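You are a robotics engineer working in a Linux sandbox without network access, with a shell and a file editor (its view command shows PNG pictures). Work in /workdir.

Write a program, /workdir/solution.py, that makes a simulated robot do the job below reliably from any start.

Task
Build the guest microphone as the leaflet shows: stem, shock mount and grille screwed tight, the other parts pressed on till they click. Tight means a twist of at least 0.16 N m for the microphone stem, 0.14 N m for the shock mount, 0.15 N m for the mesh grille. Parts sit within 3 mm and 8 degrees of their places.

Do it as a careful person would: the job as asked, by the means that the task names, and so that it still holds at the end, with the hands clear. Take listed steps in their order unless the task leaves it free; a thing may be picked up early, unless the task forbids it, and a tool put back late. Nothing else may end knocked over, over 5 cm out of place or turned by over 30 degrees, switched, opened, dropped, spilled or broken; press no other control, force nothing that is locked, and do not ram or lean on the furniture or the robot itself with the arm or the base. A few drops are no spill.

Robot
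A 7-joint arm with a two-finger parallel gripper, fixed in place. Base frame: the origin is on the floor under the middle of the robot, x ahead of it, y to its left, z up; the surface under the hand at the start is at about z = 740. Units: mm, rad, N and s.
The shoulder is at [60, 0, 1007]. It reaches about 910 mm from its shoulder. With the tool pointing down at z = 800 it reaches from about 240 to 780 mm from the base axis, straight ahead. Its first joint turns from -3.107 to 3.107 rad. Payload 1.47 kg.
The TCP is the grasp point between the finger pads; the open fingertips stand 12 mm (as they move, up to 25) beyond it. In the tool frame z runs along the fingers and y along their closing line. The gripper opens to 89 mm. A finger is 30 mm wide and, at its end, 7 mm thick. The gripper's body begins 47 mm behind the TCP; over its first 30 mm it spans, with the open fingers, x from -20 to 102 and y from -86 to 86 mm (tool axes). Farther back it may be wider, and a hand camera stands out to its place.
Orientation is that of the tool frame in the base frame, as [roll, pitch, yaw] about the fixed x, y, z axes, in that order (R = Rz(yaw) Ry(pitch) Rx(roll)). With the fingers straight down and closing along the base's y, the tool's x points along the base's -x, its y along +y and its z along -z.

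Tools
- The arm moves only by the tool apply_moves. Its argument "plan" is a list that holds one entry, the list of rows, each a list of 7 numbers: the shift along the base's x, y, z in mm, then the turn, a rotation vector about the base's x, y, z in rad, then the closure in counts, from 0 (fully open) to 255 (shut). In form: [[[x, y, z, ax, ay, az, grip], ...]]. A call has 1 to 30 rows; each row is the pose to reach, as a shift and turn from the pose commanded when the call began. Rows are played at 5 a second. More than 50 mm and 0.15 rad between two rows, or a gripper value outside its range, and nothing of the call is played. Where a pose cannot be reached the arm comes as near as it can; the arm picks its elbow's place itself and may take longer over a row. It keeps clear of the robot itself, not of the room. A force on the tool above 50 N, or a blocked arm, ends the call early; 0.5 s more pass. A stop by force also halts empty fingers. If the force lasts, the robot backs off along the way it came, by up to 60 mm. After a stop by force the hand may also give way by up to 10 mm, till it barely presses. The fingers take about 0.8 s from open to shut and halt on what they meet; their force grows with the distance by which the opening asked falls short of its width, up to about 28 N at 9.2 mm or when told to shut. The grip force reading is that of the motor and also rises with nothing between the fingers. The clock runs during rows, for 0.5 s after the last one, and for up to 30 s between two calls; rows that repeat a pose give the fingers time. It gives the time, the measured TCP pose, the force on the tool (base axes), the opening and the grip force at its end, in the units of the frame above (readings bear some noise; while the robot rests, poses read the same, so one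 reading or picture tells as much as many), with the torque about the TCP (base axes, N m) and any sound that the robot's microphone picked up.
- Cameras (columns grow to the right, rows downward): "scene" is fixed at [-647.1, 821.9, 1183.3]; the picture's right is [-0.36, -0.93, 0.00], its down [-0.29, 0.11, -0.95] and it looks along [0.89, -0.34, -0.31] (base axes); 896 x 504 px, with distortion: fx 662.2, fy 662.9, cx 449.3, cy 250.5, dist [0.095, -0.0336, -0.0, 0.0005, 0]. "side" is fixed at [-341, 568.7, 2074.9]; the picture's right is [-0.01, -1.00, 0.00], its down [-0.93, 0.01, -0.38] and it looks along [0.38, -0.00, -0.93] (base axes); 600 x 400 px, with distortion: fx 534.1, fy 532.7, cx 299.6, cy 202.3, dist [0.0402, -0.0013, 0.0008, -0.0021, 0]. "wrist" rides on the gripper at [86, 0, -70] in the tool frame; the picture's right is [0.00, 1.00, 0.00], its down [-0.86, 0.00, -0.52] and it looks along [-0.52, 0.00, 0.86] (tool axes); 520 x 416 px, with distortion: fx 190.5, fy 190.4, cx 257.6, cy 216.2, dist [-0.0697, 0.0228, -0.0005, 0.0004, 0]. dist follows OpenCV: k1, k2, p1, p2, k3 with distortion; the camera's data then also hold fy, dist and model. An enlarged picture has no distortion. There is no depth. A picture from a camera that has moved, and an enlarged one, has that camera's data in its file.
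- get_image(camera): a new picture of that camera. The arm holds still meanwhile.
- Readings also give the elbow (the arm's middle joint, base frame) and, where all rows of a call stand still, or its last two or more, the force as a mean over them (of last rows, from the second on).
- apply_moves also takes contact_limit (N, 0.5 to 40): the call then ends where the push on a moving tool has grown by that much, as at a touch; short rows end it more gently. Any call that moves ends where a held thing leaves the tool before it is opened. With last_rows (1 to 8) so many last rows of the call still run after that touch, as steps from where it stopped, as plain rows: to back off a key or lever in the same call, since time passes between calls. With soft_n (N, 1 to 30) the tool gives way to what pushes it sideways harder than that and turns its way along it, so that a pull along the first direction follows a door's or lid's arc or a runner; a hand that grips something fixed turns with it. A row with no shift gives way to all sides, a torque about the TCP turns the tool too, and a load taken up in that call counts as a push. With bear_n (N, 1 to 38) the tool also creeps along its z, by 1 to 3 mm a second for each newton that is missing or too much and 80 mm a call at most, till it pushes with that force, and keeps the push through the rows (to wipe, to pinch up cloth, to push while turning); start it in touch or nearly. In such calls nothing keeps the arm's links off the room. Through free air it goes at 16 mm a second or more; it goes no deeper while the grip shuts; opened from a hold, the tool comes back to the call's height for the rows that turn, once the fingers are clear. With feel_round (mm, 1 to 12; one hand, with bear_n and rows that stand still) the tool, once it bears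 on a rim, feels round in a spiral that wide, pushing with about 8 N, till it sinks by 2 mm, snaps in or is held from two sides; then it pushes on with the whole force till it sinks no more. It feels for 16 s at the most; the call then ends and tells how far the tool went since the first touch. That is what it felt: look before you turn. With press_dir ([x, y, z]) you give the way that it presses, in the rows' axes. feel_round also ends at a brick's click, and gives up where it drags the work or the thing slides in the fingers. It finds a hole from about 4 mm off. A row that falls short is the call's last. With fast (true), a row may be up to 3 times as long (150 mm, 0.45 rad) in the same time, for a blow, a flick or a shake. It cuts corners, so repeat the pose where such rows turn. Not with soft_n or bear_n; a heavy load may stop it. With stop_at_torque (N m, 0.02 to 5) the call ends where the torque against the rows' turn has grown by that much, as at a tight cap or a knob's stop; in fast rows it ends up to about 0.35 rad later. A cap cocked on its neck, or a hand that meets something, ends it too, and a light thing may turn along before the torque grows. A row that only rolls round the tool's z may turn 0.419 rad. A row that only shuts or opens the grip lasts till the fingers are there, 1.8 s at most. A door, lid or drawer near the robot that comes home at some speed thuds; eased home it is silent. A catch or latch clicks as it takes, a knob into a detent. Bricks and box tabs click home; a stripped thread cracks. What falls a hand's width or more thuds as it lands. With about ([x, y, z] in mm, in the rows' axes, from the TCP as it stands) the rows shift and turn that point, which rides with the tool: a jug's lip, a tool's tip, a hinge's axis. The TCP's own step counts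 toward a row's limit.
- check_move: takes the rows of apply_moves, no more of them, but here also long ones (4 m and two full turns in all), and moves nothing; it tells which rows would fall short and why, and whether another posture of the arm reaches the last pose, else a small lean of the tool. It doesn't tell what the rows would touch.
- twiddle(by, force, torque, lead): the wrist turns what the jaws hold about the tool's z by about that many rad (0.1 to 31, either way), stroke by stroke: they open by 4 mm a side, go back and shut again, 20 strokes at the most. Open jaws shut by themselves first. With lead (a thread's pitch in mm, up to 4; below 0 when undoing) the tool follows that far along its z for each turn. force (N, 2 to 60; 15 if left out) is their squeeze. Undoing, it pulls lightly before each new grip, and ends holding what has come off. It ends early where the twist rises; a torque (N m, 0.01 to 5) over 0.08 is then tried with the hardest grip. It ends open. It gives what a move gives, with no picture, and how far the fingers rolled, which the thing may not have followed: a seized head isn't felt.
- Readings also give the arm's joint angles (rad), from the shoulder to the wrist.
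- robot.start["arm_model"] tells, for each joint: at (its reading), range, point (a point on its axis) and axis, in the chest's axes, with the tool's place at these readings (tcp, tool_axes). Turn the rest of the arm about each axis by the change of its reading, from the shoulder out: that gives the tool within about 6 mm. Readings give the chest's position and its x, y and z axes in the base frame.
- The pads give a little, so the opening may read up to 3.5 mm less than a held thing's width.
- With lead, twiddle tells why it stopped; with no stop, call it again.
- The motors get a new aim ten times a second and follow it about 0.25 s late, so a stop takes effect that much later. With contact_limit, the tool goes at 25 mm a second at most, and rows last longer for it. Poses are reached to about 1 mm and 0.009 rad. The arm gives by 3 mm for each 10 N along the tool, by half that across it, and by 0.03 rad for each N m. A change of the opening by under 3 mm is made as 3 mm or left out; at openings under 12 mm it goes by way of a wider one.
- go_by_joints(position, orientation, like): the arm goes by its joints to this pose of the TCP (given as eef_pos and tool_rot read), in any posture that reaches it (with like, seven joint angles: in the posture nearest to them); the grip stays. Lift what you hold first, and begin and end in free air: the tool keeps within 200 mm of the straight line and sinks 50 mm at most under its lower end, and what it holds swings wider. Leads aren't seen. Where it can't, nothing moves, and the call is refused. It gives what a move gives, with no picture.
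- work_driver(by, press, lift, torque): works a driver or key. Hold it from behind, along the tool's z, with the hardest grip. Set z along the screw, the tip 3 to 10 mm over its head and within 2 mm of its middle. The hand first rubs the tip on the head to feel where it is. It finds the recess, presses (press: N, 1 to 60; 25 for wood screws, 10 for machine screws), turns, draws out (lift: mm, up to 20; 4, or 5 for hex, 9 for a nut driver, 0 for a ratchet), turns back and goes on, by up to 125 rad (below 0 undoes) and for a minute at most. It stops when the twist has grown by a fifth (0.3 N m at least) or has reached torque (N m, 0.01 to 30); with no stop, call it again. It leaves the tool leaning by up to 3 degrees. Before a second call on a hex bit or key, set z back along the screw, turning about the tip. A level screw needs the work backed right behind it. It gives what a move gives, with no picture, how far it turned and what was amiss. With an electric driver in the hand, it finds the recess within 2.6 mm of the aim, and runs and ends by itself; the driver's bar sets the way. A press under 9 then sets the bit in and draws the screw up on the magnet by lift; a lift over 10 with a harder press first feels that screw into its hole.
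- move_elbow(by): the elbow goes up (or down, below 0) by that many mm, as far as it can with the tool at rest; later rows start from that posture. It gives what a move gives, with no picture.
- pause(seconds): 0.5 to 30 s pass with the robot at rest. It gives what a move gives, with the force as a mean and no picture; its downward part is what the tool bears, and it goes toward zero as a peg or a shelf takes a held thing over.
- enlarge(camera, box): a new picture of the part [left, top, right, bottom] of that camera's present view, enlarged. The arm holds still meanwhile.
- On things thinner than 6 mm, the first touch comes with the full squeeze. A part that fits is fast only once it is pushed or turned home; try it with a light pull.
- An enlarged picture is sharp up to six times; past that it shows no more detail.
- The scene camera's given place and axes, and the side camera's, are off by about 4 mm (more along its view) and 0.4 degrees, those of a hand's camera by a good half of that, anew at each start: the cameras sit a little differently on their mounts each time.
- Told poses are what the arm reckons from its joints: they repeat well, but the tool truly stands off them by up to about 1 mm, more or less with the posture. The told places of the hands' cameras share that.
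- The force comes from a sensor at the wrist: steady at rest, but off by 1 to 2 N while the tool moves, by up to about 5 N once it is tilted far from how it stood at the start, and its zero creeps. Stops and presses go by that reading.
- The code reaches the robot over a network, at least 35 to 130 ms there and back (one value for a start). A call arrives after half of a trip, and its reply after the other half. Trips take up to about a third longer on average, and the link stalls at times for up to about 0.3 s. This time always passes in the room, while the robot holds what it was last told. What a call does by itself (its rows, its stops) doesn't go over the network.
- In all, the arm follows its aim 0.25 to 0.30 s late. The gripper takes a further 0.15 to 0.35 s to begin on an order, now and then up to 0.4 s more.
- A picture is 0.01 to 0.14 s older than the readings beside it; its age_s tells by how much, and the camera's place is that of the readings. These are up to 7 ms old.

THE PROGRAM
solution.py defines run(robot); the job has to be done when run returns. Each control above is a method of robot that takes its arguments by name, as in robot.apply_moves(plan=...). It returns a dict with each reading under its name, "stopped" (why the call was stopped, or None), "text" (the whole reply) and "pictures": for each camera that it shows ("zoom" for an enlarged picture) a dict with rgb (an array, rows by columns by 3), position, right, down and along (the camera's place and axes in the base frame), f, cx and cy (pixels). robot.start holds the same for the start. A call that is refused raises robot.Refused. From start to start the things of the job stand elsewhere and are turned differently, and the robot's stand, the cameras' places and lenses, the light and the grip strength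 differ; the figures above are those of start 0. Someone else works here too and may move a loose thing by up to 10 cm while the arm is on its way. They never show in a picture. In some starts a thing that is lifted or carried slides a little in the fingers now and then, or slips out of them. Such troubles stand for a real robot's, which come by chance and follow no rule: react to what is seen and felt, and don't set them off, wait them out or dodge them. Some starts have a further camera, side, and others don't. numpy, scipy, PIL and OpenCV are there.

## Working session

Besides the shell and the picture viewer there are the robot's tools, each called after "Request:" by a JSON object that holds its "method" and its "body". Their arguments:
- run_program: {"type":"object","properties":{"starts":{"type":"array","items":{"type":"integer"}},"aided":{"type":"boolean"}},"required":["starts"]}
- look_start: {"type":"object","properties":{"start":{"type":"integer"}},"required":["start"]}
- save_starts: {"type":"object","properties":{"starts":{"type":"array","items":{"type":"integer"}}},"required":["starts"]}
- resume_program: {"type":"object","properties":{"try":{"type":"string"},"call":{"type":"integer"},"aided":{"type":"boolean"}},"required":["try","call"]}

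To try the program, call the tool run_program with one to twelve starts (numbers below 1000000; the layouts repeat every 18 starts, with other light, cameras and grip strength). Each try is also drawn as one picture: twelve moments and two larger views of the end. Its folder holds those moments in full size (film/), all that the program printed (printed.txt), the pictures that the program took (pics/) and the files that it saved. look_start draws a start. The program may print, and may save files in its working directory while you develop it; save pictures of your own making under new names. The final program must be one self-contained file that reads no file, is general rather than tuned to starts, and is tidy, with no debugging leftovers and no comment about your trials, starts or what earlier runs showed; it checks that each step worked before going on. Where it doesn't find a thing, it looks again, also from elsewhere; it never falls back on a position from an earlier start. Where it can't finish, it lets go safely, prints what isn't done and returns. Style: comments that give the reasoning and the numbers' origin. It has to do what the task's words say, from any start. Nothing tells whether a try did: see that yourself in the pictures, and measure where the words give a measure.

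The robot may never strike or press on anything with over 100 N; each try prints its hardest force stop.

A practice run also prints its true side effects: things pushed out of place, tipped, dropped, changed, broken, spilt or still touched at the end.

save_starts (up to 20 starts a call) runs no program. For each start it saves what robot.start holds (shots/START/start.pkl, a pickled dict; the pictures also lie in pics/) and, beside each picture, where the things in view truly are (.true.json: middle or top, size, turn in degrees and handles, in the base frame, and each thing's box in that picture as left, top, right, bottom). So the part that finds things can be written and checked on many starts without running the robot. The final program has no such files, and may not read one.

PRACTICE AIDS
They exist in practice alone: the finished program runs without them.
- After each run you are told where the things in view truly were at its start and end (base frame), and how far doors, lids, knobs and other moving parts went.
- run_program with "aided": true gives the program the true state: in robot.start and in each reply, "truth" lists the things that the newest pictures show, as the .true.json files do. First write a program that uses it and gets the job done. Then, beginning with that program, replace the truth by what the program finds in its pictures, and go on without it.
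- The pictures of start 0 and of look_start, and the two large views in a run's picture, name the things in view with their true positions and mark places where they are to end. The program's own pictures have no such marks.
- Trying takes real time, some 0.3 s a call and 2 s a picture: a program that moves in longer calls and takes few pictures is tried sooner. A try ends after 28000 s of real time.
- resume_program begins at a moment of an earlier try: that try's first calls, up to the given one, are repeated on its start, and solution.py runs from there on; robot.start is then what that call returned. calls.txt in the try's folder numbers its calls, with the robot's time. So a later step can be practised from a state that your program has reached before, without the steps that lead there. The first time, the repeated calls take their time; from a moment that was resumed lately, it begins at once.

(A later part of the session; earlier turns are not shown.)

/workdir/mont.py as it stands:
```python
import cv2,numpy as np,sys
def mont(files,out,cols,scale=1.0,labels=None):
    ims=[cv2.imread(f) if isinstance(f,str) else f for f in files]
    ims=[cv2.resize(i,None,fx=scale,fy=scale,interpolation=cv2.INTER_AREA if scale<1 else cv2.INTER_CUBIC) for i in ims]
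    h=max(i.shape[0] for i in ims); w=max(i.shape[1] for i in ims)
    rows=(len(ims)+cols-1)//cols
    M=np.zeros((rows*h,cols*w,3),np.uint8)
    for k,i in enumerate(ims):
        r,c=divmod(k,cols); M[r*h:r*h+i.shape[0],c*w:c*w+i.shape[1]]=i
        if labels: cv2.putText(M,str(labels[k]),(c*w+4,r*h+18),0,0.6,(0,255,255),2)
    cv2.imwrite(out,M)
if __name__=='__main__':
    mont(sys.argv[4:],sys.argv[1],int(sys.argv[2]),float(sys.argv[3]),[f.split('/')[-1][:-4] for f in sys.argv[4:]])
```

```bash
cd /workdir && awk '/advance mesh/{f=1} f' runs/023_start0/log.txt | cut -c1-235 | sed -n 8,52p; echo; awk '/press microphone body/{f=1} /advance mesh/{f=0} f' runs/023_start0/log.txt | cut -c1-200 | grep -v "^insp\|^appro" | head -50
```

```text
approach mesh grille cpu=31
  #280 t=424.8 n=1 [ 0.    0.    0.    0.    0.    0.   85.96]  -> [328.6, 334.6, 873.0] w=58.8 F=[0.4, 0.4, -0.2] Mz=0.0 q=[-0.62  0.64  1.62  2.29 -0.77  1.04 -0.63]  
  #282 t=427.0 n=7 [ 47.68  75.7  -19.66   0.     0.01  -0.58  85.96]  -> [376.3, 409.7, 853.2] w=58.8 F=[0.5, 0.3, 0.0] Mz=0.0 q=[-0.13  0.66  1.19  1.96 -0.72  1.03 -0.11]  
  approach slant=0 lean=0 hold=[-0.    0.   37.56]
  check True 0.55 pic 283 mesh grille c=[375.8 410.8 768.3] tilt=0.1 err=[-1.2  0.8 -0.7] true tilt=0
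  #284 t=428.4 n=3 [-0.34  1.09 -9.84 -0.   -0.   -0.   85.96]  -> [375.8, 410.8, 843.6] w=58.8 F=[0.5, 0.2, -0.1] Mz=0.01 q=[-0.1   0.67  1.17  1.97 -0.74  1.01 -0.1 ]  
  #285 t=431.2 n=3 [  0.02  -0.01 -54.24   0.     0.    -0.    85.96] {'contact_limit': 3.5} -> [375.4, 410.7, 789.2] w=58.8 F=[0.0, 0.3, 0.1] Mz=0.0 q=[-0.03  0.75  1.04  1.99 -0.83  0.92 -0.05]  
  #286 t=432.4 n=3 [ 0.41  0.09 -5.84 -0.   -0.01 -0.   85.96] {'contact_limit': 3.5} -> [376.2, 411.0, 783.8] w=58.8 F=[0.4, 0.4, 0.0] Mz=0.0 q=[-0.02  0.76  1.03  1.99 -0.84  0.9  -0.03]  
  #287 t=434.4 n=1 [  0.   0.   0.   0.   0.   0. 255.]  -> [376.2, 410.9, 784.0] w=42.4 F=[0.4, 0.2, 0.0] Mz=0.0 q=[-0.02  0.75  1.03  1.99 -0.84  0.9  -0.03]  
  #288 t=435.6 n=3 [  0.   0.  30.   0.   0.   0. 255.]  -> [376.1, 410.8, 813.5] w=42.4 F=[0.1, 0.4, -0.5] Mz=0.0 q=[-0.06  0.71  1.1   1.98 -0.8   0.96 -0.06]  
insert mesh grille cpu=32
  #290 t=439.1 n=13 [-191.65  133.14  220.7     0.      0.     -0.13  255.  ]  -> [185.5, 543.9, 1034.9] w=42.4 F=[0.3, 0.4, -0.6] Mz=-0.01 q=[ 0.45  0.56  1.23  1.47 -0.53  1.48  0.3 ]  
  hold True 0.47 pic 291 moved [-4.38 -0.14  6.91 -0.04 -5.54 -0.  ] mesh grille c=[ 184.9  541.6 1012.2] tilt=5.7 err=[ 0.9 -1.4 -7.8] true tilt=0
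  check True 0.76 pic 293 microphone foot c=[164.9 563.  763. ] tilt=0.0 err=[-1.1 -0.   0. ] true tilt=0 yaw=-45.8/-45.0
  check True 0.75 pic 291 microphone capsule c=[184.7 543.5 940. ] tilt=0.0 err=[-1.3  0.5 -0. ] true tilt=0
  #294 t=441.0 n=3 [ -0.57  -0.27 -26.57   0.1   -0.02  -0.02 255.  ]  -> [183.9, 544.2, 1007.9] w=42.4 F=[0.2, 0.3, -0.5] Mz=0.0 q=[ 0.31  0.5   1.29  1.68 -0.52  1.25  0.33]  
  hold True 0.57 pic 295 moved [ -6.76  -0.1   -5.96  -0.01 -11.98  -0.  ] mesh grille c=[183.1 541.5 989.9] tilt=12.2 err=[-0.9 -2.5 -3.1] true tilt=5
  check True 0.48 pic 295 microphone capsule c=[184.8 543.7 940. ] tilt=0.0 err=[-1.2  0.7 -0. ] true tilt=0
SETBACK in insert: it has shifted in the fingers
SETBACK in advance: it has shifted in the fingers
back_off  cpu=32
  #297 t=443.9 n=3 [  0.   0.  45.   0.   0.   0. 255.] {'contact_limit': 10} -> [183.7, 544.1, 1052.7] w=42.4 F=[0.0, 0.4, -0.8] Mz=0.0 q=[ 0.34  0.47  1.29  1.56 -0.48  1.37  0.3 ]  
advance mesh grille cpu=32
insert mesh grille cpu=32
  #299 t=445.9 n=6 [  0.68  -1.46 -15.98   0.2   -0.08  -0.39 255.  ]  -> [184.8, 542.0, 1036.3] w=42.4 F=[0.0, 0.5, -0.4] Mz=-0.01 q=[ 0.1   0.22  1.39  1.86 -0.43  1.    0.68]  
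  hold True 0.59 pic 300 moved [-1.53  0.02 -0.45  0.   -1.88  0.  ] mesh grille c=[ 184.7  542.4 1018. ] tilt=1.8 err=[-2.3 -2.6 -4. ] true tilt=18
  check True 0.76 pic 302 microphone foot c=[164.3 562.6 763. ] tilt=0.0 err=[-1.7 -0.4  0. ] true tilt=0 yaw=-45.8/-45.0
  check True 0.39 pic 300 microphone capsule c=[183.7 542.5 940. ] tilt=0.0 err=[-2.3 -0.5 -0. ] true tilt=0
  #303 t=447.8 n=3 [ -1.38  -0.32 -32.55   0.03  -0.02   0.01 255.  ]  -> [183.1, 542.3, 1003.8] w=42.4 F=[0.1, 0.6, -0.3] Mz=-0.02 q=[ 0.11  0.21  1.36  1.96 -0.47  0.87  0.72]  
  hold True 0.62 pic 304 moved [ 0.41 -0.12 -0.44 -0.01  0.13 -0.  ] mesh grille c=[183.2 543.4 986.1] tilt=0.4 err=[-1.8 -2.6 -3.9] true tilt=19
  check False nan pic 304 microphone capsule c=[183.7 542.5 940. ] tilt=0.0 err=[-2.3 -0.5 -0. ] true tilt=0
  #306 t=449.4 n=3 [  0.35  -0.82  -9.6   -0.    -0.01  -0.   255.  ]  -> [183.6, 541.3, 994.8] w=42.4 F=[0.1, 0.5, -0.5] Mz=0.0 q=[ 0.13  0.22  1.34  1.98 -0.49  0.85  0.73]  
  #307 t=450.7 n=3 [ -0.15   0.18  -0.6    0.     0.    -0.   255.  ]  -> [183.7, 541.4, 994.5] w=42.4 F=[-0.4, 0.2, 0.5] Mz=-0.01 q=[ 0.13  0.22  1.34  1.98 -0.49  0.85  0.74]  
  #308 t=451.9 n=25 [ -0.25   0.08 -36.3   -0.     0.     0.   255.  ] {'contact_limit': 3.5} -> [183.7, 541.4, 994.4] w=42.4 F=[0.0, 0.2, 0.5] Mz=-0.02 q=[ 0.13  0.22  1.33  1.98 -0.49  0.85  0.74]  stopped in row 3: the force on the 
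  #309 t=461.6 n=3 [  0.   0.   0.   0.   0.   0. 255.] {'bear_n': 8, 'feel_round': 4} -> [186.9, 537.3, 970.7] w=42.0 F=[0.4, 0.7, 0.1] Mz=0.0 q=[ 0.16  0.24  1.28  2.03 -0.51  0.79  0.75]  stopped in row 3: it sank and bears again, o
SETBACK in insert: it did not go on
SETBACK in advance: it did not go on
back_off  cpu=33
  #310 t=464.0 n=3 [  0.   0.  45.   0.   0.   0. 255.] {'contact_limit': 10} -> [186.8, 537.5, 1015.5] w=42.0 F=[0.1, 0.5, -0.5] Mz=-0.02 q=[ 0.05  0.15  1.39  1.96 -0.38  0.88  0.65]  
advance mesh grille cpu=33
insert mesh grille cpu=33
  #312 t=465.5 n=3 [ -3.35   3.98  20.7    0.    -0.01   0.   255.  ]  -> [183.1, 541.7, 1036.2] w=42.0 F=[0.0, 0.6, -0.3] Mz=-0.02 q=[ 0.06  0.14  1.4   1.91 -0.36  0.93  0.64]  
  hold True 0.51 pic 313 moved [-5.79  0.11 -1.65  0.02 -9.24  0.01] mesh grille c=[ 182.1  540.8 1017.8] tilt=9.1 err=[-3.9 -4.2 -4.2] true tilt=14
  check True 0.76 pic 315 microphone foot c=[164.  563.1 763. ] tilt=0.0 err=[-2.   0.1  0. ] true tilt=0 yaw=-45.8/-45.0
  check True 0.47 pic 313 microphone capsule c=[183.6 543.1 940. ] tilt=0.0 err=[-2.4  0.1 -0. ] true tilt=0

press microphone body cpu=28
  #225 t=344.7 n=7 [  0.   0.   0.   0.   0.   0. 255.] {'bear_n': 6, 'soft_n': 1} -> [197.3, 541.2, 907.5] w=41.5 F=[-0.2, -0.2, 3.5] Mz=0.13 q=[ 0.1   1.42  1.43  1.54 -0.24  1.3  -1.6 ]  
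  #226 t=346.7 n=7 [  0.   0.   0.   0.   0.   0. 255.] {'bear_n': 11, 'soft_n': 1} -> [197.2, 541.2, 907.4] w=41.5 F=[-0.3, 1.8, 7.7] Mz=0.12 q=[ 0.1   1.42  1.43  1.54 -0.24  1.3  -1.6 ]  
  #227 t=348.7 n=7 [  0.   0.   0.   0.   0.   0. 255.] {'bear_n': 16, 'soft_n': 1} -> [197.3, 541.1, 907.1] w=41.5 F=[0.0, 0.2, 13.9] Mz=0.11 q=[ 0.1   1.42  1.43  1.54 -0.24  1.3  -1.6 ]  
  #228 t=350.8 n=7 [  0.   0.   0.   0.   0.   0. 255.] {'bear_n': 21, 'soft_n': 1} -> [197.2, 541.3, 905.8] w=41.5 F=[-1.1, -0.1, 18.5] Mz=0.12 q=[ 0.1   1.43  1.43  1.54 -0.24  1.3  -1.61] snap 
  #229 t=351.8 n=2 [  0.     0.     5.55   0.     0.     0.   255.  ]  -> [197.0, 541.3, 905.8] w=41.5 F=[-1.2, 2.4, 8.7] Mz=0.12 q=[ 0.1   1.43  1.43  1.54 -0.24  1.3  -1.61]  
  #230 t=353.9 n=1 [  0.     0.     0.     0.     0.     0.   106.01]  -> [197.0, 541.3, 905.8] w=52.0 F=[-0.4, 0.6, 0.8] Mz=0.11 q=[ 0.1   1.43  1.43  1.54 -0.24  1.3  -1.61]  
  #231 t=355.4 n=4 [ 63.07 -12.03  27.89   0.     0.     0.   106.01]  -> [260.5, 527.9, 928.5] w=52.0 F=[-0.3, 0.4, 0.7] Mz=0.08 q=[ 0.11  1.4   1.43  1.34 -0.21  1.5  -1.63]  
  check True 0.67 pic 232 microphone body c=[184.5 543.6 890.3] tilt=0.5 err=[-1.5  0.6  0.3] true tilt=0
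advance microphone capsule cpu=28
  #234 t=359.8 n=17 [ -33.65 -122.24  -90.31   -0.4    -1.09   -0.29  106.01]  -> [226.3, 405.6, 838.1] w=52.0 F=[0.2, 0.2, 0.2] Mz=0.0 q=[-0.19  0.57  1.42  2.29 -0.74  0.92 -0.9 ]  
  #237 t=365.2 n=22 [  7.78   2.93   0.09   0.    -0.    -1.57 106.01]  -> [234.1, 409.0, 838.0] w=52.0 F=[0.2, 0.2, 0.1] Mz=0.0 q=[ 0.    0.3   1.19  2.29 -0.41  0.78  0.42]  
  #240 t=369.4 n=16 [  2.85  -7.71   0.19   0.    -0.    -1.57 106.01]  -> [237.3, 401.3, 838.6] w=52.0 F=[0.2, 0.4, -0.1] Mz=0.0 q=[ 0.25  0.15  0.91  2.33 -0.18  0.72  1.81]  
  inspect True 1.29 microphone capsule c=[231.6 404.7 756.8] tilt=0.3 err=[-0.4  0.7 -0.2] true tilt=0
pick microphone capsule cpu=29
  #242 t=371.8 n=1 [  0.     0.     0.     0.     0.     0.   143.26]  -> [237.4, 401.3, 838.6] w=38.9 F=[0.2, 0.4, -0.2] Mz=0.0 q=[ 0.25  0.15  0.91  2.33 -0.18  0.72  1.81]  
  #244 t=373.4 n=4 [ -6.     2.94   6.18   0.01  -0.    -0.18 143.26]  -> [231.4, 404.5, 844.2] w=38.9 F=[0.1, 0.4, 0.0] Mz=0.0 q=[ 0.28  0.13  0.9   2.33 -0.16  0.74  1.99]  
  approach slant=0 lean=0 hold=[-0.    0.   28.94]
  check True 0.77 pic 245 microphone capsule c=[231.7 404.6 756.8] tilt=0.3 err=[-0.3  0.6 -0.2] true tilt=0
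  #246 t=374.8 n=3 [  0.14  -0.29  -9.42   0.    -0.    -0.   143.26]  -> [230.6, 403.5, 834.8] w=38.9 F=[0.0, 0.2, -0.1] Mz=0.01 q=[ 0.29  0.15  0.88  2.34 -0.18  0.7   2.01]  
  #247 t=377.6 n=3 [  1.04   0.99 -54.02  -0.    -0.     0.01 143.26] {'contact_limit': 3.5} -> [232.1, 404.5, 781.2] w=38.9 F=[0.2, 0.3, 0.1] Mz=-0.01 q=[ 0.36  0.33  0.79  2.35 -0.43  0.59  2.18]  
  #248 t=378.8 n=3 [ -0.45   0.02  -6.42  -0.     0.    -0.   143.26] {'contact_limit': 3.5} -> [232.0, 404.7, 774.0] w=38.9 F=[0.2, 0.2, -0.1] Mz=0.0 q=[ 0.38  0.36  0.76  2.34 -0.45  0.58  2.2 ]  
  #249 t=380.3 n=1 [  0.   0.   0.   0.   0.   0. 255.]  -> [232.0, 404.8, 774.1] w=22.8 F=[0.2, 0.1, 0.2] Mz=0.0 q=[ 0.38  0.36  0.76  2.34 -0.46  0.58  2.2 ]  
  #250 t=381.5 n=3 [  0.   0.  30.   0.   0.   0. 255.]  -> [232.1, 404.7, 804.8] w=22.8 F=[0.1, 0.0, -0.2] Mz=0.0 q=[ 0.32  0.27  0.84  2.34 -0.33  0.65  2.11]  
insert microphone capsule cpu=30
  #252 t=384.4 n=10 [-47.14 138.78 205.46  -0.    -0.    -0.08 255.  ]  -> [184.7, 543.3, 1010.1] w=22.8 F=[0.2, 0.1, -0.4] Mz=0.0 q=[ 0.61  0.41  0.92  1.55 -0.33  1.34  2.34]  
  hold True 0.83 pic 253 moved [ 0.94  0.07 -1.2  -0.   -0.2   0.  ] microphone capsule c=[185.3 542.6 994. ] tilt=0.2 err=[ 0.3 -0.4  1. ] true tilt=0
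  check True 0.59 pic 255 microphone foot c=[163.1 564.7 763. ] tilt=0.0 err=[-2.9  1.7  0. ] true tilt=0 yaw=-45.0/-45.0
  check True 0.67 pic 253 microphone body c=[184.2 544.  889.5] tilt=0.0 err=[-1.8  1.  -0.5] true tilt=0
  #256 t=386.3 n=3 [ -1.17   1.46 -34.05  -0.    -0.    -0.01 255.  ]  -> [183.7, 545.1, 976.1] w=22.8 F=[0.2, 0.2, -0.1] Mz=-0.01 q=[ 0.6   0.44  0.93  1.62 -0.37  1.26  2.38]  
  hold True 0.71 pic 257 moved [-0.02  0.09 -0.94 -0.   -3.86 -0.  ] microphone capsule c=[184.8 543.8 961. ] tilt=3.9 err=[ 0.8 -0.2  2. ] true tilt=0
  check True 0.67 pic 257 microphone body c=[184.4 543.8 889.5] tilt=0.0 err=[-1.6  0.8 -0.5] true tilt=0
  #259 t=387.9 n=3 [ -1.06   0.71 -10.1   -0.05  -0.05   0.   255.  ]  -> [183.0, 546.0, 965.8] w=22.8 F=[0.3, 0.2, -0.2] Mz=-0.01 q=[ 0.67  0.48  0.89  1.58 -0.44  1.32  2.42]  
  #260 t=389.2 n=3 [ -0.36  -0.19   0.2    0.     0.     0.   255.  ]  -> [182.7, 545.8, 966.0] w=22.8 F=[0.2, 0.1, -0.2] Mz=-0.01 q=[ 0.67  0.48  0.89  1.58 -0.44  1.32  2.42]  
  #261 t=390.7 n=11 [ -0.06   0.01 -15.     0.     0.    -0.01 255.  ] {'contact_limit': 3.5} -> [183.1, 545.3, 963.0] w=22.8 F=[2.1, -0.6, -1.3] Mz=-0.01 q=[ 0.67  0.48  0.89  1.59 -0.44  1.31  2.42]
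  #262 t=398.8 n=3 [  0.   0.   0.   0.   0.   0. 255.] {'bear_n': 8, 'feel_round': 4} -> [183.9, 543.6, 958.6] w=22.8 F=[1.6, 3.7, -1.8] Mz=0.0 q=[ 0.64  0.44  0.89  1.66 -0.41  1.24  2.4 ]  stopped 
  inserted over_seat=3.5
press microphone capsule cpu=30
  #263 t=400.9 n=7 [  0.   0.   0.   0.   0.   0. 255.] {'bear_n': 6, 'soft_n': 1} -> [184.0, 544.2, 958.4] w=22.8 F=[0.7, -0.1, 4.8] Mz=-0.01 q=[ 0.65  0.45  0.88  1.64 -0.41  1.25  2.4 ]  
  #264 t=403.1 n=7 [  0.   0.   0.   0.   0.   0. 255.] {'bear_n': 11, 'soft_n': 1} -> [184.0, 544.4, 958.3] w=22.8 F=[0.4, -0.3, 10.7] Mz=-0.02 q=[ 0.65  0.45  0.88  1.64 -0.41  1.25  2.4 ]  
  #265 t=405.1 n=7 [  0.   0.   0.   0.   0.   0. 255.] {'bear_n': 16, 'soft_n': 1} -> [184.0, 544.4, 958.2] w=22.8 F=[0.5, -0.1, 15.1] Mz=-0.01 q=[ 0.65  0.45  0.88  1.65 -0.41  1.24  2.4 ]  
  #266 t=407.2 n=7 [  0.   0.   0.   0.   0.   0. 255.] {'bear_n': 21, 'soft_n': 1} -> [184.2, 543.8, 956.7] w=22.8 F=[0.6, 0.4, 19.6] Mz=0.02 q=[ 0.64  0.44  0.88  1.66 -0.41  1.23  2.4 ] snap 
  #267 t=408.2 n=2 [  0.     0.     5.88   0.     0.     0.   255.  ]  -> [184.4, 543.7, 956.7] w=22.8 F=[0.3, 2.4, 11.6] Mz=0.02 q=[ 0.64  0.45  0.88  1.66 -0.41  1.23  2.39]  
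  #268 t=409.9 n=1 [  0.     0.     0.     0.     0.     0.   160.45]  -> [184.2, 543.8, 956.7] w=32.9 F=[0.3, 0.2, 0.0] Mz=0.0 q=[ 0.65  0.44  0.88  1.66 -0.41  1.23  2.39]  
  #269 t=411.4 n=4 [ -3.22   1.41  69.91   0.     0.     0.   160.45]  -> [182.1, 541.6, 1017.9] w=32.9 F=[0.2, 0.3, -0.1] Mz=-0.01 q=[ 0.68  0.41  0.88  1.5  -0.37  1.42  2.36]  
  check True 0.78 pic 270 microphone capsule c=[184.7 543.8 940.1] tilt=0.1 err=[-1.3  0.8  0.1] true tilt=0
```

```bash
cd /workdir && grep -n -B2 -A2 " n=1 \[0\]" runs/023_start0/log.txt | cut -c1-220 | head -30; grep -v "^  #" runs/023_start3/log.txt | head -16 | cut -c1-200; awk '/advance foam/{f=1} f' runs/023_start2/log.txt | cut -c1-235 | sed -n 8,60p
```

```text
14-  spot 0.99 0.88 mesh grille c=[376.8 411.6 766.3] tilt=0.5 err=[-0.2  2.6 -2.7] true tilt=0
15-  spot 1.04 0.99 microphone stem c=[ 39.8 685.2 755.9] tilt=98.3 err=[-1.2  5.2 -3.1] true tilt=96
16:  #18 t=27.6 n=1 [0] {'by': 80} -> [209.6, 380.1, 1059.7] w=88.8 F=[-0.1, 0.2, -0.1] Mz=-0.01 q=[ 1.52 -0.4  -0.23  2.2  -0.2   1.16  0.57]  
17-  #19 t=31.1 n=14 [ -43.29  185.22 -151.68   -0.21    0.03    1.29    0.  ]  -> [166.4, 565.6, 907.8] w=88.8 F=[-0.1, 0.0, 0.0] Mz=-0.01 q=[ 1.59  0.41 -0.24  1.68  0.11  1.06 -0.77]  
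18:  #22 t=32.3 n=1 [0] {'by': 80} -> [166.4, 565.3, 907.8] w=88.8 F=[0.0, 0.2, 0.2] Mz=-0.01 q=[ 1.59  0.41 -0.24  1.68  0.11  1.06 -0.77]  
19-  #23 t=36.0 n=15 [-0.09  0.02  0.23  0.    0.    1.5   0.  ]  -> [166.2, 565.2, 907.9] w=88.8 F=[0.0, 0.0, 0.2] Mz=0.0 q=[ 1.39  0.4  -0.01  1.68  0.    1.06 -2.2 ]  
20-  #26 t=41.1 n=21 [ 0.03  0.07  0.09  0.   -0.   -2.33  0.  ]  -> [166.4, 565.4, 908.3] w=88.8 F=[-0.1, 0.1, -0.1] Mz=-0.01 q=[ 1.68  0.42 -0.35  1.68  0.16  1.07  0.02]  
21:  #27 t=42.0 n=1 [0] {'by': 80} -> [166.3, 565.4, 908.2] w=88.8 F=[0.0, 0.2, 0.0] Mz=-0.02 q=[ 1.68  0.42 -0.35  1.68  0.16  1.06  0.02]  
22-  #28 t=44.3 n=8 [ 0.01 -0.08 -0.18 -0.   -0.   -0.77  0.  ]  -> [166.3, 564.8, 908.0] w=88.8 F=[0.1, 0.2, 0.0] Mz=-0.01 q=[ 1.78  0.45 -0.48  1.68  0.23  1.08  0.75]  
23:  #31 t=46.0 n=1 [0] {'by': 80} -> [166.6, 564.7, 908.1] w=88.8 F=[0.0, 0.1, 0.1] Mz=0.01 q=[ 1.4   0.4  -0.02  1.68  0.01  1.06  0.89]  
24-  #32 t=49.6 n=15 [-0.29  0.62 -0.08  0.   -0.   -1.5   0.  ]  -> [166.4, 565.7, 908.2] w=88.8 F=[0.0, 0.1, 0.1] Mz=0.01 q=[ 1.56  0.41 -0.21  1.68  0.1   1.06  2.34]  
25-  check True 0.61 pic 20 microphone foot c=[164.5 563.7 763. ] tilt=0.0 err=[-1.5  1.7  0. ] true tilt=0 yaw=-45.1/-45.0
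--
39-  correction [ -0.69  -0.78  -1.83 -10.93   4.22  -2.13]
40-inspect microphone stem cpu=20
41:  #35 t=55.7 n=1 [0] {'by': 80} -> [166.3, 565.7, 908.3] w=88.8 F=[0.1, 0.1, 0.1] Mz=0.0 q=[ 1.56  0.41 -0.21  1.68  0.1   1.06  2.34]  
42-  #36 t=57.9 n=7 [-109.87  108.61  -41.68    0.      0.      0.49    0.  ]  -> [55.9, 674.1, 866.2] w=88.8 F=[0.1, -0.1, 0.3] Mz=-0.01 q=[ 1.62  0.83 -0.07  1.13  0.05  1.19  2.09]  
43-  #39 t=64.2 n=25 [64.35 14.59 87.87 -0.01 -0.    2.31  0.  ]  -> [121.1, 689.0, 954.2] w=88.8 F=[-0.3, 0.1, 0.1] Mz=0.0 q=[ 1.4   0.98  0.27  0.61 -0.23  1.56 -0.24]  
advance microphone stem cpu=0
survey  cpu=0
  spot 0.63 0.00 microphone foot c=[463.5 130.  763. ] tilt=0.0 err=[-1.5  0.   0. ] true tilt=0 yaw=90.1/-90.0
  spot 0.75 0.63 leaflet c=[699.6 156.1 872.8] tilt=0.0
  spot 0.64 0.75 pop screen c=[468.7 356.3 857.6] tilt=1.4 err=[ -6.3 -13.7   0.6] true tilt=0 yaw=-82.3/-90.0
  spot 0.88 0.64 foam cover c=[ 372.8 -146.8  776. ] tilt=15.8 err=[-1.2  2.2  1. ] true tilt=0
  spot 0.92 0.88 microphone body c=[301.8 -65.7 759.8] tilt=89.0 err=[-3.2 -0.7 -7.2] true tilt=90
  spot 0.75 0.92 microphone capsule c=[403.3  20.7 751.2] tilt=5.1 err=[-2.7 -0.3 -5.8] true tilt=0
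  spot 0.87 0.75 shock mount c=[573.1 237.8 767.5] tilt=83.0 err=[-2.9 -1.2  5.5] true tilt=0
  spot 0.83 0.87 mesh grille c=[ 535.9 -133.3  764.2] tilt=3.4 err=[-3.1 -0.3 -4.8] true tilt=0
  spot 1.04 0.83 microphone stem c=[391.4 267.7 754. ] tilt=94.9 err=[-4.6 -2.3 -5. ] true tilt=96
  check False 0.26 pic 21 microphone foot c=[463.5 130.  763. ] tilt=0.0 err=[-1.5  0.   0. ] true tilt=0 yaw=90.1/-90.0
SETBACK in survey: the foot has moved
SETBACK in advance: the foot has moved
back_off  cpu=15
advance microphone stem cpu=15
pick foam cover cpu=83
approach foam cover cpu=83
  #473 t=716.7 n=1 [ 0.    0.    0.    0.    0.    0.   42.98]  -> [309.9, 234.2, 881.4] w=73.6 F=[-0.8, 0.9, 0.0] Mz=0.02 q=[-1.88  0.35  2.64  2.61 -0.22  0.85  2.5 ]  
  #475 t=718.0 n=3 [  1.15  23.91 -15.86  -0.     0.     0.12  42.98]  -> [311.0, 258.9, 865.7] w=73.6 F=[-0.8, 0.7, 0.2] Mz=0.02 q=[-1.8   0.23  2.6   2.57 -0.17  0.79  2.38]  
  approach slant=0 lean=1 hold=[-0.    0.   51.23]
  check True 0.62 pic 476 foam cover c=[310.6 257.2 773. ] tilt=0.5 err=[ 0.6 -0.8 -2. ] true tilt=0
  #477 t=719.3 n=3 [  0.01  -1.14 -10.17   0.     0.     0.    42.98]  -> [311.2, 257.6, 854.6] w=73.6 F=[-0.8, 0.4, -0.1] Mz=0.02 q=[-1.79  0.21  2.59  2.58 -0.16  0.75  2.37]  
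  #478 t=722.1 n=3 [ -0.48  -0.22 -53.06   0.     0.     0.    42.98] {'contact_limit': 3.5} -> [310.3, 256.8, 801.9] w=73.6 F=[-0.4, 0.7, 0.2] Mz=0.02 q=[-1.74  0.05  2.53  2.63 -0.06  0.56  2.29]  
  #479 t=723.3 n=3 [ 0.38  0.54 -6.36  0.    0.    0.   42.98] {'contact_limit': 3.5} -> [310.8, 257.8, 796.1] w=73.6 F=[-0.4, 0.5, 0.0] Mz=0.01 q=[-1.73  0.02  2.52  2.63 -0.01  0.54  2.25]  
  #480 t=724.5 n=1 [ 0.    0.    0.    0.    0.    0.   97.42]  -> [310.9, 257.8, 796.3] w=55.2 F=[-0.6, 0.4, 0.7] Mz=0.01 q=[-1.73  0.02  2.52  2.63 -0.01  0.54  2.25]  
  #481 t=725.7 n=3 [ 0.    0.   30.    0.    0.    0.   97.42]  -> [310.9, 257.7, 826.0] w=54.3 F=[-0.4, 0.7, 0.0] Mz=0.01 q=[-1.73  0.13  2.51  2.62 -0.12  0.64  2.33]  
insert foam cover cpu=83
  #483 t=726.6 n=14 [-53.8  281.66 239.     0.01  -0.01   0.46  97.42]  -> [311.7, 257.8, 837.9] w=54.3 F=[-0.4, 0.6, 0.2] Mz=0.01 q=[-1.81  0.16  2.59  2.61 -0.12  0.68  2.34]  stopped in row 2: the held thing left the tool; the comma
SETBACK in insert: it slipped out of the fingers
SETBACK in advance: it slipped out of the fingers
back_off  cpu=83
  #484 t=727.8 n=1 [ 0.    0.    0.    0.    0.    0.   65.04]  -> [311.5, 257.8, 837.8] w=66.4 F=[-0.8, 0.7, 0.0] Mz=0.01 q=[-1.81  0.16  2.59  2.61 -0.12  0.68  2.34]  
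  #485 t=730.2 n=3 [ 0.    0.   45.    0.    0.    0.   65.04] {'contact_limit': 10} -> [311.7, 257.6, 883.2] w=66.4 F=[-0.7, 0.5, -0.2] Mz=0.01 q=[-1.8   0.28  2.6   2.55 -0.18  0.85  2.39]  
advance foam cover cpu=83
inspect foam cover cpu=83
  #487 t=732.2 n=6 [36.27  0.11 71.55  0.31 -0.34 -0.12 65.04]  -> [347.7, 257.3, 954.1] w=66.4 F=[-1.2, 1.7, -1.0] Mz=-0.12 q=[-2.02  0.6   2.73  2.74 -0.47  0.55  2.64]  
  #490 t=735.5 n=12 [-27.97  89.06 -25.64  -0.44   0.16   1.02  65.04]  -> [319.7, 347.3, 929.4] w=66.4 F=[-0.8, 0.6, 0.2] Mz=0.0 q=[-1.5   0.1   2.45  2.24 -0.08  0.98  1.51]  
  #493 t=740.5 n=20 [ -89.39 -127.54   -0.94   -0.     -0.      2.1    65.04]  -> [230.4, 219.5, 928.0] w=66.4 F=[-0.2, 0.9, -0.1] Mz=0.01 q=[-1.41  0.87  2.42  2.69 -0.57  1.23 -0.14]  
  inspect True 1.14 foam cover c=[308.4 258.2 772.8] tilt=0.5 err=[ 0.4 -0.8 -2.2] true tilt=0
pick foam cover cpu=85
approach foam cover cpu=85
  #495 t=742.8 n=1 [ 0.    0.    0.    0.    0.    0.   42.98]  -> [230.5, 219.6, 928.1] w=73.6 F=[-0.3, 0.9, -0.2] Mz=0.01 q=[-1.41  0.87  2.42  2.69 -0.57  1.23 -0.14]  
  #497 t=745.1 n=8 [ 78.24  39.29 -62.74  -0.01   0.    -0.61  42.98]  -> [308.9, 258.8, 865.4] w=73.6 F=[-0.5, 0.6, 0.2] Mz=0.01 q=[-1.31  0.38  2.12  2.56 -0.44  0.85  0.19]  
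  approach slant=0 lean=0 hold=[-0.    0.   51.23]
  check True 0.61 pic 498 foam cover c=[308.8 258.1 772.8] tilt=0.5 err=[ 0.8 -0.9 -2.2] true tilt=0
  #499 t=746.5 n=3 [  0.23  -0.04 -10.06   0.    -0.     0.    42.98]  -> [309.1, 258.3, 855.7] w=73.6 F=[-0.8, 0.6, 0.1] Mz=0.01 q=[-1.32  0.35  2.11  2.58 -0.43  0.8   0.17]  
  #500 t=749.2 n=3 [ -0.19   0.05 -54.35  -0.     0.    -0.01  42.98] {'contact_limit': 3.5} -> [308.6, 258.5, 801.1] w=73.6 F=[-0.5, 0.6, -0.2] Mz=0.01 q=[-1.1   0.12  1.87  2.63 -0.23  0.56  0.02]  
  #501 t=750.5 n=3 [ 0.29 -0.2  -5.75 -0.    0.    0.   42.98] {'contact_limit': 3.5} -> [308.4, 259.1, 794.7] w=73.6 F=[-1.2, 1.1, -0.1] Mz=0.02 q=[-1.02  0.06  1.81  2.63 -0.11  0.54 -0.07]  
  #502 t=751.7 n=1 [ 0.    0.    0.    0.    0.    0.   97.42]  -> [308.8, 258.6, 795.9] w=55.2 F=[-0.9, 0.8, 0.6] Mz=0.01 q=[-1.03  0.07  1.82  2.63 -0.13  0.55 -0.06]  
  #503 t=752.9 n=3 [ 0.    0.   30.    0.    0.    0.   97.42]  -> [309.2, 258.6, 825.6] w=54.9 F=[-0.6, 0.7, -0.2] Mz=0.01 q=[-1.2   0.25  1.97  2.6  -0.37  0.69  0.12]  
insert foam cover cpu=85
  #505 t=755.6 n=14 [-51.79 280.57 239.19   0.    -0.     0.21  97.42]  -> [318.3, 417.3, 987.7] w=54.9 F=[0.1, 0.8, 0.3] Mz=0.01 q=[-1.02 -0.15  1.98  1.9   0.15  1.19 -0.15]  stopped in row 10: the held thing left the tool; the comma
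SETBACK in insert: it slipped out of the fingers
SETBACK in advance: it slipped out of the fingers
back_off  cpu=85
  TRUTH foam cover [318.0, 417.0, 967.0] -> [318.0, 417.0, 775.0] tilt 0 at #506
  #506 t=756.8 n=1 [ 0.    0.    0.    0.    0.    0.   63.32]  -> [318.6, 417.1, 987.8] w=66.9 F=[-0.6, 0.8, 0.0] Mz=0.01 q=[-1.03 -0.15  1.98  1.9   0.15  1.2  -0.16] thud 
  #507 t=759.2 n=3 [ 0.    0.   45.    0.    0.    0.   63.32] {'contact_limit': 10} -> [318.3, 416.5, 1033.1] w=66.9 F=[-0.7, 0.8, 0.2] Mz=0.01 q=[-0.99 -0.12  1.95  1.79  0.11  1.32 -0.13]  
advance foam cover cpu=85
inspect foam cover cpu=85
  #509 t=761.3 n=6 [  -4.72 -146.66    9.72    0.37   -0.27   -0.02   63.32]  -> [313.1, 270.7, 1043.0] w=66.9 F=[-1.3, 1.8, -0.5] Mz=-0.12 q=[-1.45  0.97  2.47  2.55 -0.74  1.05  0.35]  
  #512 t=764.0 n=8 [ 24.77 156.88  28.34  -0.28   0.36  -0.51  63.32]  -> [338.2, 427.6, 1071.2] w=66.9 F=[-0.2, 0.7, -0.1] Mz=0.01 q=[-1.15 -0.23  2.01  1.6   0.21  1.44  0.32]  
  #515 t=768.2 n=16 [-30.56   9.1    0.14   0.     0.     1.57  63.32]  -> [307.5, 436.8, 1071.1] w=66.9 F=[-0.4, 0.7, 0.0] Mz=0.01 q=[-1.19 -0.14  2.17  1.64  0.12  1.42 -1.13]  
  inspect True 1.37 foam cover c=[318.7 416.9 773.9] tilt=6.0 err=[ 0.7 -0.1 -1.1] true tilt=0
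pick foam cover cpu=87
approach foam cover cpu=87
  #517 t=770.6 n=1 [ 0.    0.    0.    0.    0.    0.   42.98]  -> [307.5, 436.8, 1071.1] w=73.6 F=[-0.3, 0.7, -0.1] Mz=0.01 q=[-1.19 -0.14  2.17  1.64  0.12  1.42 -1.13]  
  #519 t=772.8 n=7 [  10.25  -29.54 -205.08    0.1    -0.03    0.36   42.98]  -> [318.2, 407.0, 865.9] w=73.6 F=[-0.8, 0.6, 0.0] Mz=0.0 q=[-1.26 -0.19  2.24  2.23  0.29  0.72 -1.67]  
```

```bash
cd /workdir && cd runs/023_start0/o; ls | tr '\n' ' ' | cut -c1-100; python ../../../mont.py /workdir/v/a.jpg 4 0.75 0291_hold.jpg 0292_hold.jpg 0295_hold.jpg 0296_hold.jpg 0253_hold.jpg 0254_hold.jpg 0257_hold.jpg 0258_hold.jpg $(ls /workdir/runs/023_start3/o/*check* | head -4)
```

```text
0003_survey.jpg 0004_survey.jpg 0007_survey.jpg 0008_survey.jpg 0011_survey.jpg 0012_survey.jpg 0015
```

View /workdir/v/a.jpg

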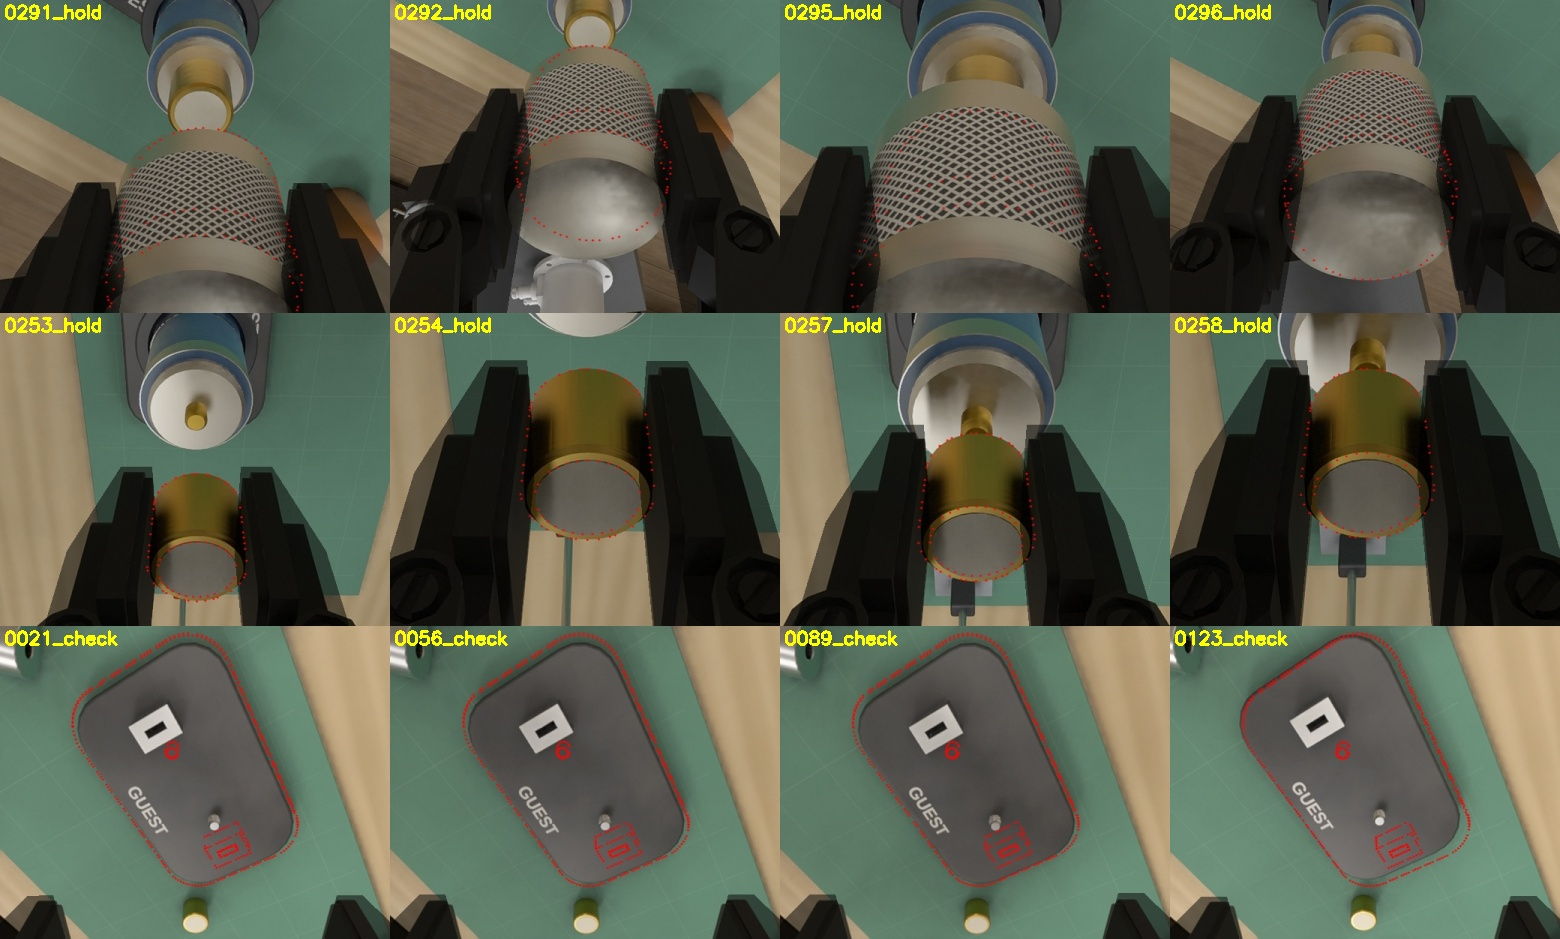

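```bash
cd /workdir && for s in 0 2; do echo == $s; python - <<E
import re
last=None
for l in open('runs/023_start$s/log.txt'):
    m=re.search(r'q=\[(.*?)\]',l)
    if not m: continue
    q=[float(x) for x in m.group(1).split()]
    if last is None or abs(q[2]-last)>0.55: print(l[:190].rstrip()); last=q[2]
E
done | cut -c1-200 | head -60
```

```text
== 0
  #2 t=5.4 n=23 [-63.54 246.15  -1.3    0.23   0.1   -2.34   0.  ]  -> [-33.2, 619.1, 1060.1] w=88.8 F=[0.1, 0.0, 0.4] Mz=0.01 q=[ 1.73  0.45  0.07  1.22 -0.21  1.37  1.03]
  #56 t=97.0 n=25 [ 132.68 -100.86   46.2     1.55    0.26    1.71  255.  ]  -> [164.7, 579.7, 854.5] w=30.0 F=[-0.5, 0.5, -0.7] Mz=0.07 q=[ 0.72  1.02  0.63  1.19  0.33  1.49 -1.18]
  #80 t=133.2 n=7 [  0.     0.    -0.54   0.     0.    -2.7  255.  ] {'stop_at_torque': 0.08} -> [186.1, 542.2, 795.0] w=29.5 F=[3.0, -1.1, 0.0] Mz=0.03 q=[ 1.56  0.53 -0.24  1.87  0.17  0.7
  #84 t=139.7 n=7 [ -0.    -0.     0.    -0.    -0.     2.72 140.39]  -> [184.1, 543.0, 794.8] w=40.0 F=[0.0, -0.2, -0.1] Mz=0.01 q=[ 0.67  0.68  0.78  1.84 -0.61  0.88 -2.42]
  #97 t=153.4 n=8 [  0.     0.    -0.58   0.     0.    -2.9  255.  ] {'stop_at_torque': 0.08} -> [185.6, 542.2, 794.5] w=29.5 F=[-1.3, -4.2, 1.3] Mz=0.03 q=[ 1.18  0.52  0.18  1.87 -0.12  0.
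  #102 t=161.6 n=7 [ -0.    -0.     0.    -0.    -0.     2.73 140.39]  -> [185.9, 544.0, 794.2] w=40.0 F=[-0.1, -0.1, -0.1] Mz=0.0 q=[ 0.67  0.68  0.77  1.83 -0.61  0.88 -2.43]
  #107 t=174.1 n=28 [  0.     0.    -0.55   0.     0.    -2.76 255.  ] {'stop_at_torque': 0.08} -> [185.8, 542.7, 792.7] w=30.0 F=[2.2, -0.8, 0.0] Mz=0.04 q=[ 1.57  0.53 -0.25  1.87  0.17  0
  #111 t=181.0 n=7 [ -0.    -0.     0.    -0.    -0.     2.75 140.39]  -> [184.9, 543.4, 792.8] w=40.4 F=[0.0, 0.2, 0.0] Mz=0.0 q=[ 0.66  0.69  0.79  1.84 -0.62  0.88 -2.45]
  #162 t=248.7 n=7 [  0.     0.    -0.55   0.     0.    -2.74 255.  ] {'stop_at_torque': 0.08} -> [185.4, 543.6, 859.9] w=58.0 F=[0.0, -0.5, 2.4] Mz=-0.02 q=[ 1.24  0.41  0.12  1.83 -0.07  0
  #166 t=255.1 n=7 [-0.   -0.    0.   -0.   -0.    2.64 60.17]  -> [184.9, 543.5, 859.0] w=67.6 F=[0.0, 0.3, 0.1] Mz=0.0 q=[ 0.48  0.7   1.05  1.78 -0.68  1.08 -2.47]
  #171 t=263.3 n=7 [  0.     0.    -0.54   0.     0.    -2.72 255.  ] {'stop_at_torque': 0.08} -> [185.2, 543.3, 859.0] w=58.0 F=[0.4, -0.4, 2.2] Mz=-0.03 q=[ 1.24  0.41  0.12  1.82 -0.07  0
  #175 t=269.7 n=7 [-0.   -0.    0.   -0.   -0.    2.66 60.17]  -> [184.7, 543.5, 858.8] w=68.0 F=[0.1, 0.8, 0.2] Mz=0.01 q=[ 0.48  0.7   1.06  1.79 -0.69  1.08 -2.46]
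  #180 t=282.5 n=28 [  0.     0.    -0.54   0.     0.    -2.73 255.  ] {'stop_at_torque': 0.08} -> [185.1, 544.1, 856.8] w=57.6 F=[-1.0, 0.6, -0.2] Mz=0.01 q=[ 1.24  0.41  0.12  1.82 -0.07
  #184 t=289.1 n=7 [-0.   -0.    0.   -0.   -0.    2.66 60.17]  -> [185.6, 543.8, 856.6] w=67.6 F=[0.0, 0.1, 0.2] Mz=-0.01 q=[ 0.49  0.69  1.03  1.78 -0.67  1.07 -2.48]
  #278 t=422.4 n=20 [  -4.37 -154.63    0.25   -0.     -0.      2.1   160.45]  -> [328.3, 334.6, 873.1] w=32.9 F=[0.4, 0.3, -0.2] Mz=0.0 q=[-0.62  0.64  1.62  2.29 -0.77  1.04 -0.63]
  #285 t=431.2 n=3 [  0.02  -0.01 -54.24   0.     0.    -0.    85.96] {'contact_limit': 3.5} -> [375.4, 410.7, 789.2] w=58.8 F=[0.0, 0.3, 0.1] Mz=0.0 q=[-0.03  0.75  1.04  1.99 -0.83  0.92 -
  #316 t=467.6 n=4 [ -0.15  -0.09 -32.36   0.13  -0.09   0.   255.  ]  -> [183.4, 540.8, 1003.5] w=42.0 F=[0.0, 0.3, 0.0] Mz=-0.02 q=[-0.36  0.1   1.78  2.12 -0.51  0.64  0.78]
== 2
  #2 t=5.4 n=23 [-155.63  218.38  -42.9     0.24    0.1    -2.35    0.  ]  -> [47.9, 604.9, 1059.8] w=88.8 F=[-0.2, 0.5, 0.0] Mz=-0.01 q=[ 1.48  0.34  0.22  1.38 -0.24  1.3   0.94]
  #26 t=42.8 n=8 [ 0.22 -0.25 -0.27 -0.   -0.   -0.77  0.  ]  -> [241.9, 564.1, 908.1] w=88.8 F=[-0.1, 0.3, 0.1] Mz=0.0 q=[ 1.54  0.49 -0.35  1.59  0.18  1.1   0.78]
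  #41 t=66.3 n=24 [-29.37  -7.33   0.35   0.     0.     1.57   0.  ]  -> [70.7, 592.3, 862.9] w=88.8 F=[0.1, 0.4, 0.2] Mz=0.01 q=[ 1.37  0.52  0.23  1.65 -0.13  0.99 -0.98]
  #75 t=115.3 n=7 [  0.     0.    -0.54   0.     0.    -2.71 255.  ] {'stop_at_torque': 0.08} -> [256.8, 543.0, 796.0] w=30.0 F=[-4.1, 1.5, -0.3] Mz=0.03 q=[ 1.85  0.73 -0.75  1.74  0.61  0.
  #79 t=121.5 n=7 [ -0.    -0.     0.    -0.    -0.     2.74 140.39]  -> [258.6, 542.4, 795.8] w=39.5 F=[0.0, 0.5, -0.3] Mz=0.01 q=[ 1.02  0.58  0.23  1.77 -0.18  0.81 -2.45]
  #84 t=129.6 n=7 [  0.     0.    -0.55   0.     0.    -2.74 255.  ] {'stop_at_torque': 0.08} -> [257.0, 543.7, 794.7] w=29.7 F=[-2.4, 2.0, -0.1] Mz=0.01 q=[ 1.86  0.74 -0.77  1.74  0.63  0.
  #88 t=135.9 n=7 [ -0.    -0.     0.    -0.    -0.     2.75 140.39]  -> [258.6, 543.1, 794.2] w=40.0 F=[0.2, 0.1, -0.5] Mz=0.01 q=[ 1.02  0.59  0.23  1.76 -0.18  0.81 -2.45]
  #93 t=147.7 n=28 [  0.     0.    -0.54   0.     0.    -2.74 255.  ] {'stop_at_torque': 0.08} -> [257.1, 544.1, 793.2] w=29.7 F=[-1.2, 3.5, -0.5] Mz=0.04 q=[ 1.86  0.74 -0.76  1.74  0.63  0
  #97 t=154.5 n=7 [ -0.    -0.     0.    -0.    -0.     2.75 140.39]  -> [259.0, 542.6, 793.1] w=40.0 F=[0.1, 0.1, -0.6] Mz=0.01 q=[ 1.01  0.59  0.24  1.77 -0.18  0.81 -2.44]
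  #126 t=188.0 n=13 [-180.28  394.82  174.6     0.13   -0.16    0.23  140.39]  -> [46.5, 609.5, 1059.4] w=40.0 F=[-0.3, 0.3, -1.0] Mz=0.0 q=[ 1.06  0.47  0.82  1.33 -0.52  1.4   0.59]
  #175 t=257.0 n=7 [  0.     0.    -0.52   0.     0.    -2.61 255.  ] {'stop_at_torque': 0.08} -> [257.3, 542.6, 860.7] w=58.0 F=[-3.7, 1.9, 0.3] Mz=0.01 q=[ 1.17  0.47  0.06  1.73 -0.04  0.
  #179 t=263.7 n=7 [-0.   -0.    0.   -0.   -0.    2.67 60.17]  -> [259.3, 541.9, 860.5] w=68.0 F=[-0.2, 0.3, -0.7] Mz=0.0 q=[ 0.44  0.72  0.98  1.7  -0.66  1.1  -2.48]
  #184 t=271.9 n=7 [  0.     0.    -0.54   0.     0.    -2.72 255.  ] {'stop_at_torque': 0.08} -> [257.3, 542.6, 858.3] w=57.7 F=[-1.9, 1.5, -0.6] Mz=-0.02 q=[ 1.19  0.47  0.03  1.73 -0.02
  #188 t=278.3 n=7 [-0.   -0.    0.   -0.   -0.    2.67 60.17]  -> [258.1, 542.5, 857.9] w=68.0 F=[-0.1, 0.0, -0.7] Mz=0.0 q=[ 0.44  0.73  0.99  1.69 -0.67  1.1  -2.48]
  #193 t=290.8 n=28 [  0.     0.    -0.54   0.     0.    -2.72 255.  ] {'stop_at_torque': 0.08} -> [257.6, 541.9, 858.5] w=57.7 F=[-1.2, 0.4, 2.3] Mz=0.03 q=[ 1.19  0.47  0.04  1.74 -0.02  0
  #197 t=297.4 n=7 [-0.   -0.    0.   -0.   -0.    2.67 60.17]  -> [256.8, 542.4, 857.8] w=67.5 F=[-0.2, 0.3, -0.8] Mz=0.0 q=[ 0.44  0.72  0.99  1.7  -0.68  1.09 -2.47]
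  #306 t=464.9 n=16 [-22.68  -5.3   -0.04  -0.     0.     1.58 255.  ]  -> [208.8, 242.3, 860.4] w=0.0 F=[-0.4, 0.3, -0.3] Mz=0.01 q=[ 0.73 -0.51  0.31  2.83  0.21  0.81 -1.76]
  #419 t=631.9 n=8 [ -0.    -0.     0.    -0.    -0.     2.9  103.15]  -> [257.5, 542.3, 961.1] w=53.2 F=[-0.9, 1.3, 0.1] Mz=0.01 q=[ 0.49  0.55  0.95  1.56 -0.46  1.28 -0.21]
  #464 t=704.4 n=9 [  41.57 -263.66 -150.4    -0.     -0.     -0.81  103.15]  -> [300.8, 276.1, 880.2] w=52.4 F=[-0.4, 0.7, -0.2] Mz=0.02 q=[-1.17  0.47  2.05  2.52 -0.53  0.93 -0.83]
  #470 t=712.6 n=21 [-46.23  44.99  -5.89  -0.01  -0.    -2.3  103.15]  -> [317.0, 228.8, 882.7] w=52.4 F=[-0.8, 0.7, 0.0] Mz=0.0 q=[-1.91  0.35  2.64  2.61 -0.21  0.85  2.15]
  #500 t=749.2 n=3 [ -0.19   0.05 -54.35  -0.     0.    -0.01  42.98] {'contact_limit': 3.5} -> [308.6, 258.5, 801.1] w=73.6 F=[-0.5, 0.6, -0.2] Mz=0.01 q=[-1.1   0.12  1.87  2.63 -0.23  0.5
  #509 t=761.3 n=6 [  -4.72 -146.66    9.72    0.37   -0.27   -0.02   63.32]  -> [313.1, 270.7, 1043.0] w=66.9 F=[-1.3, 1.8, -0.5] Mz=-0.12 q=[-1.45  0.97  2.47  2.55 -0.74  1.05  0.35]
```

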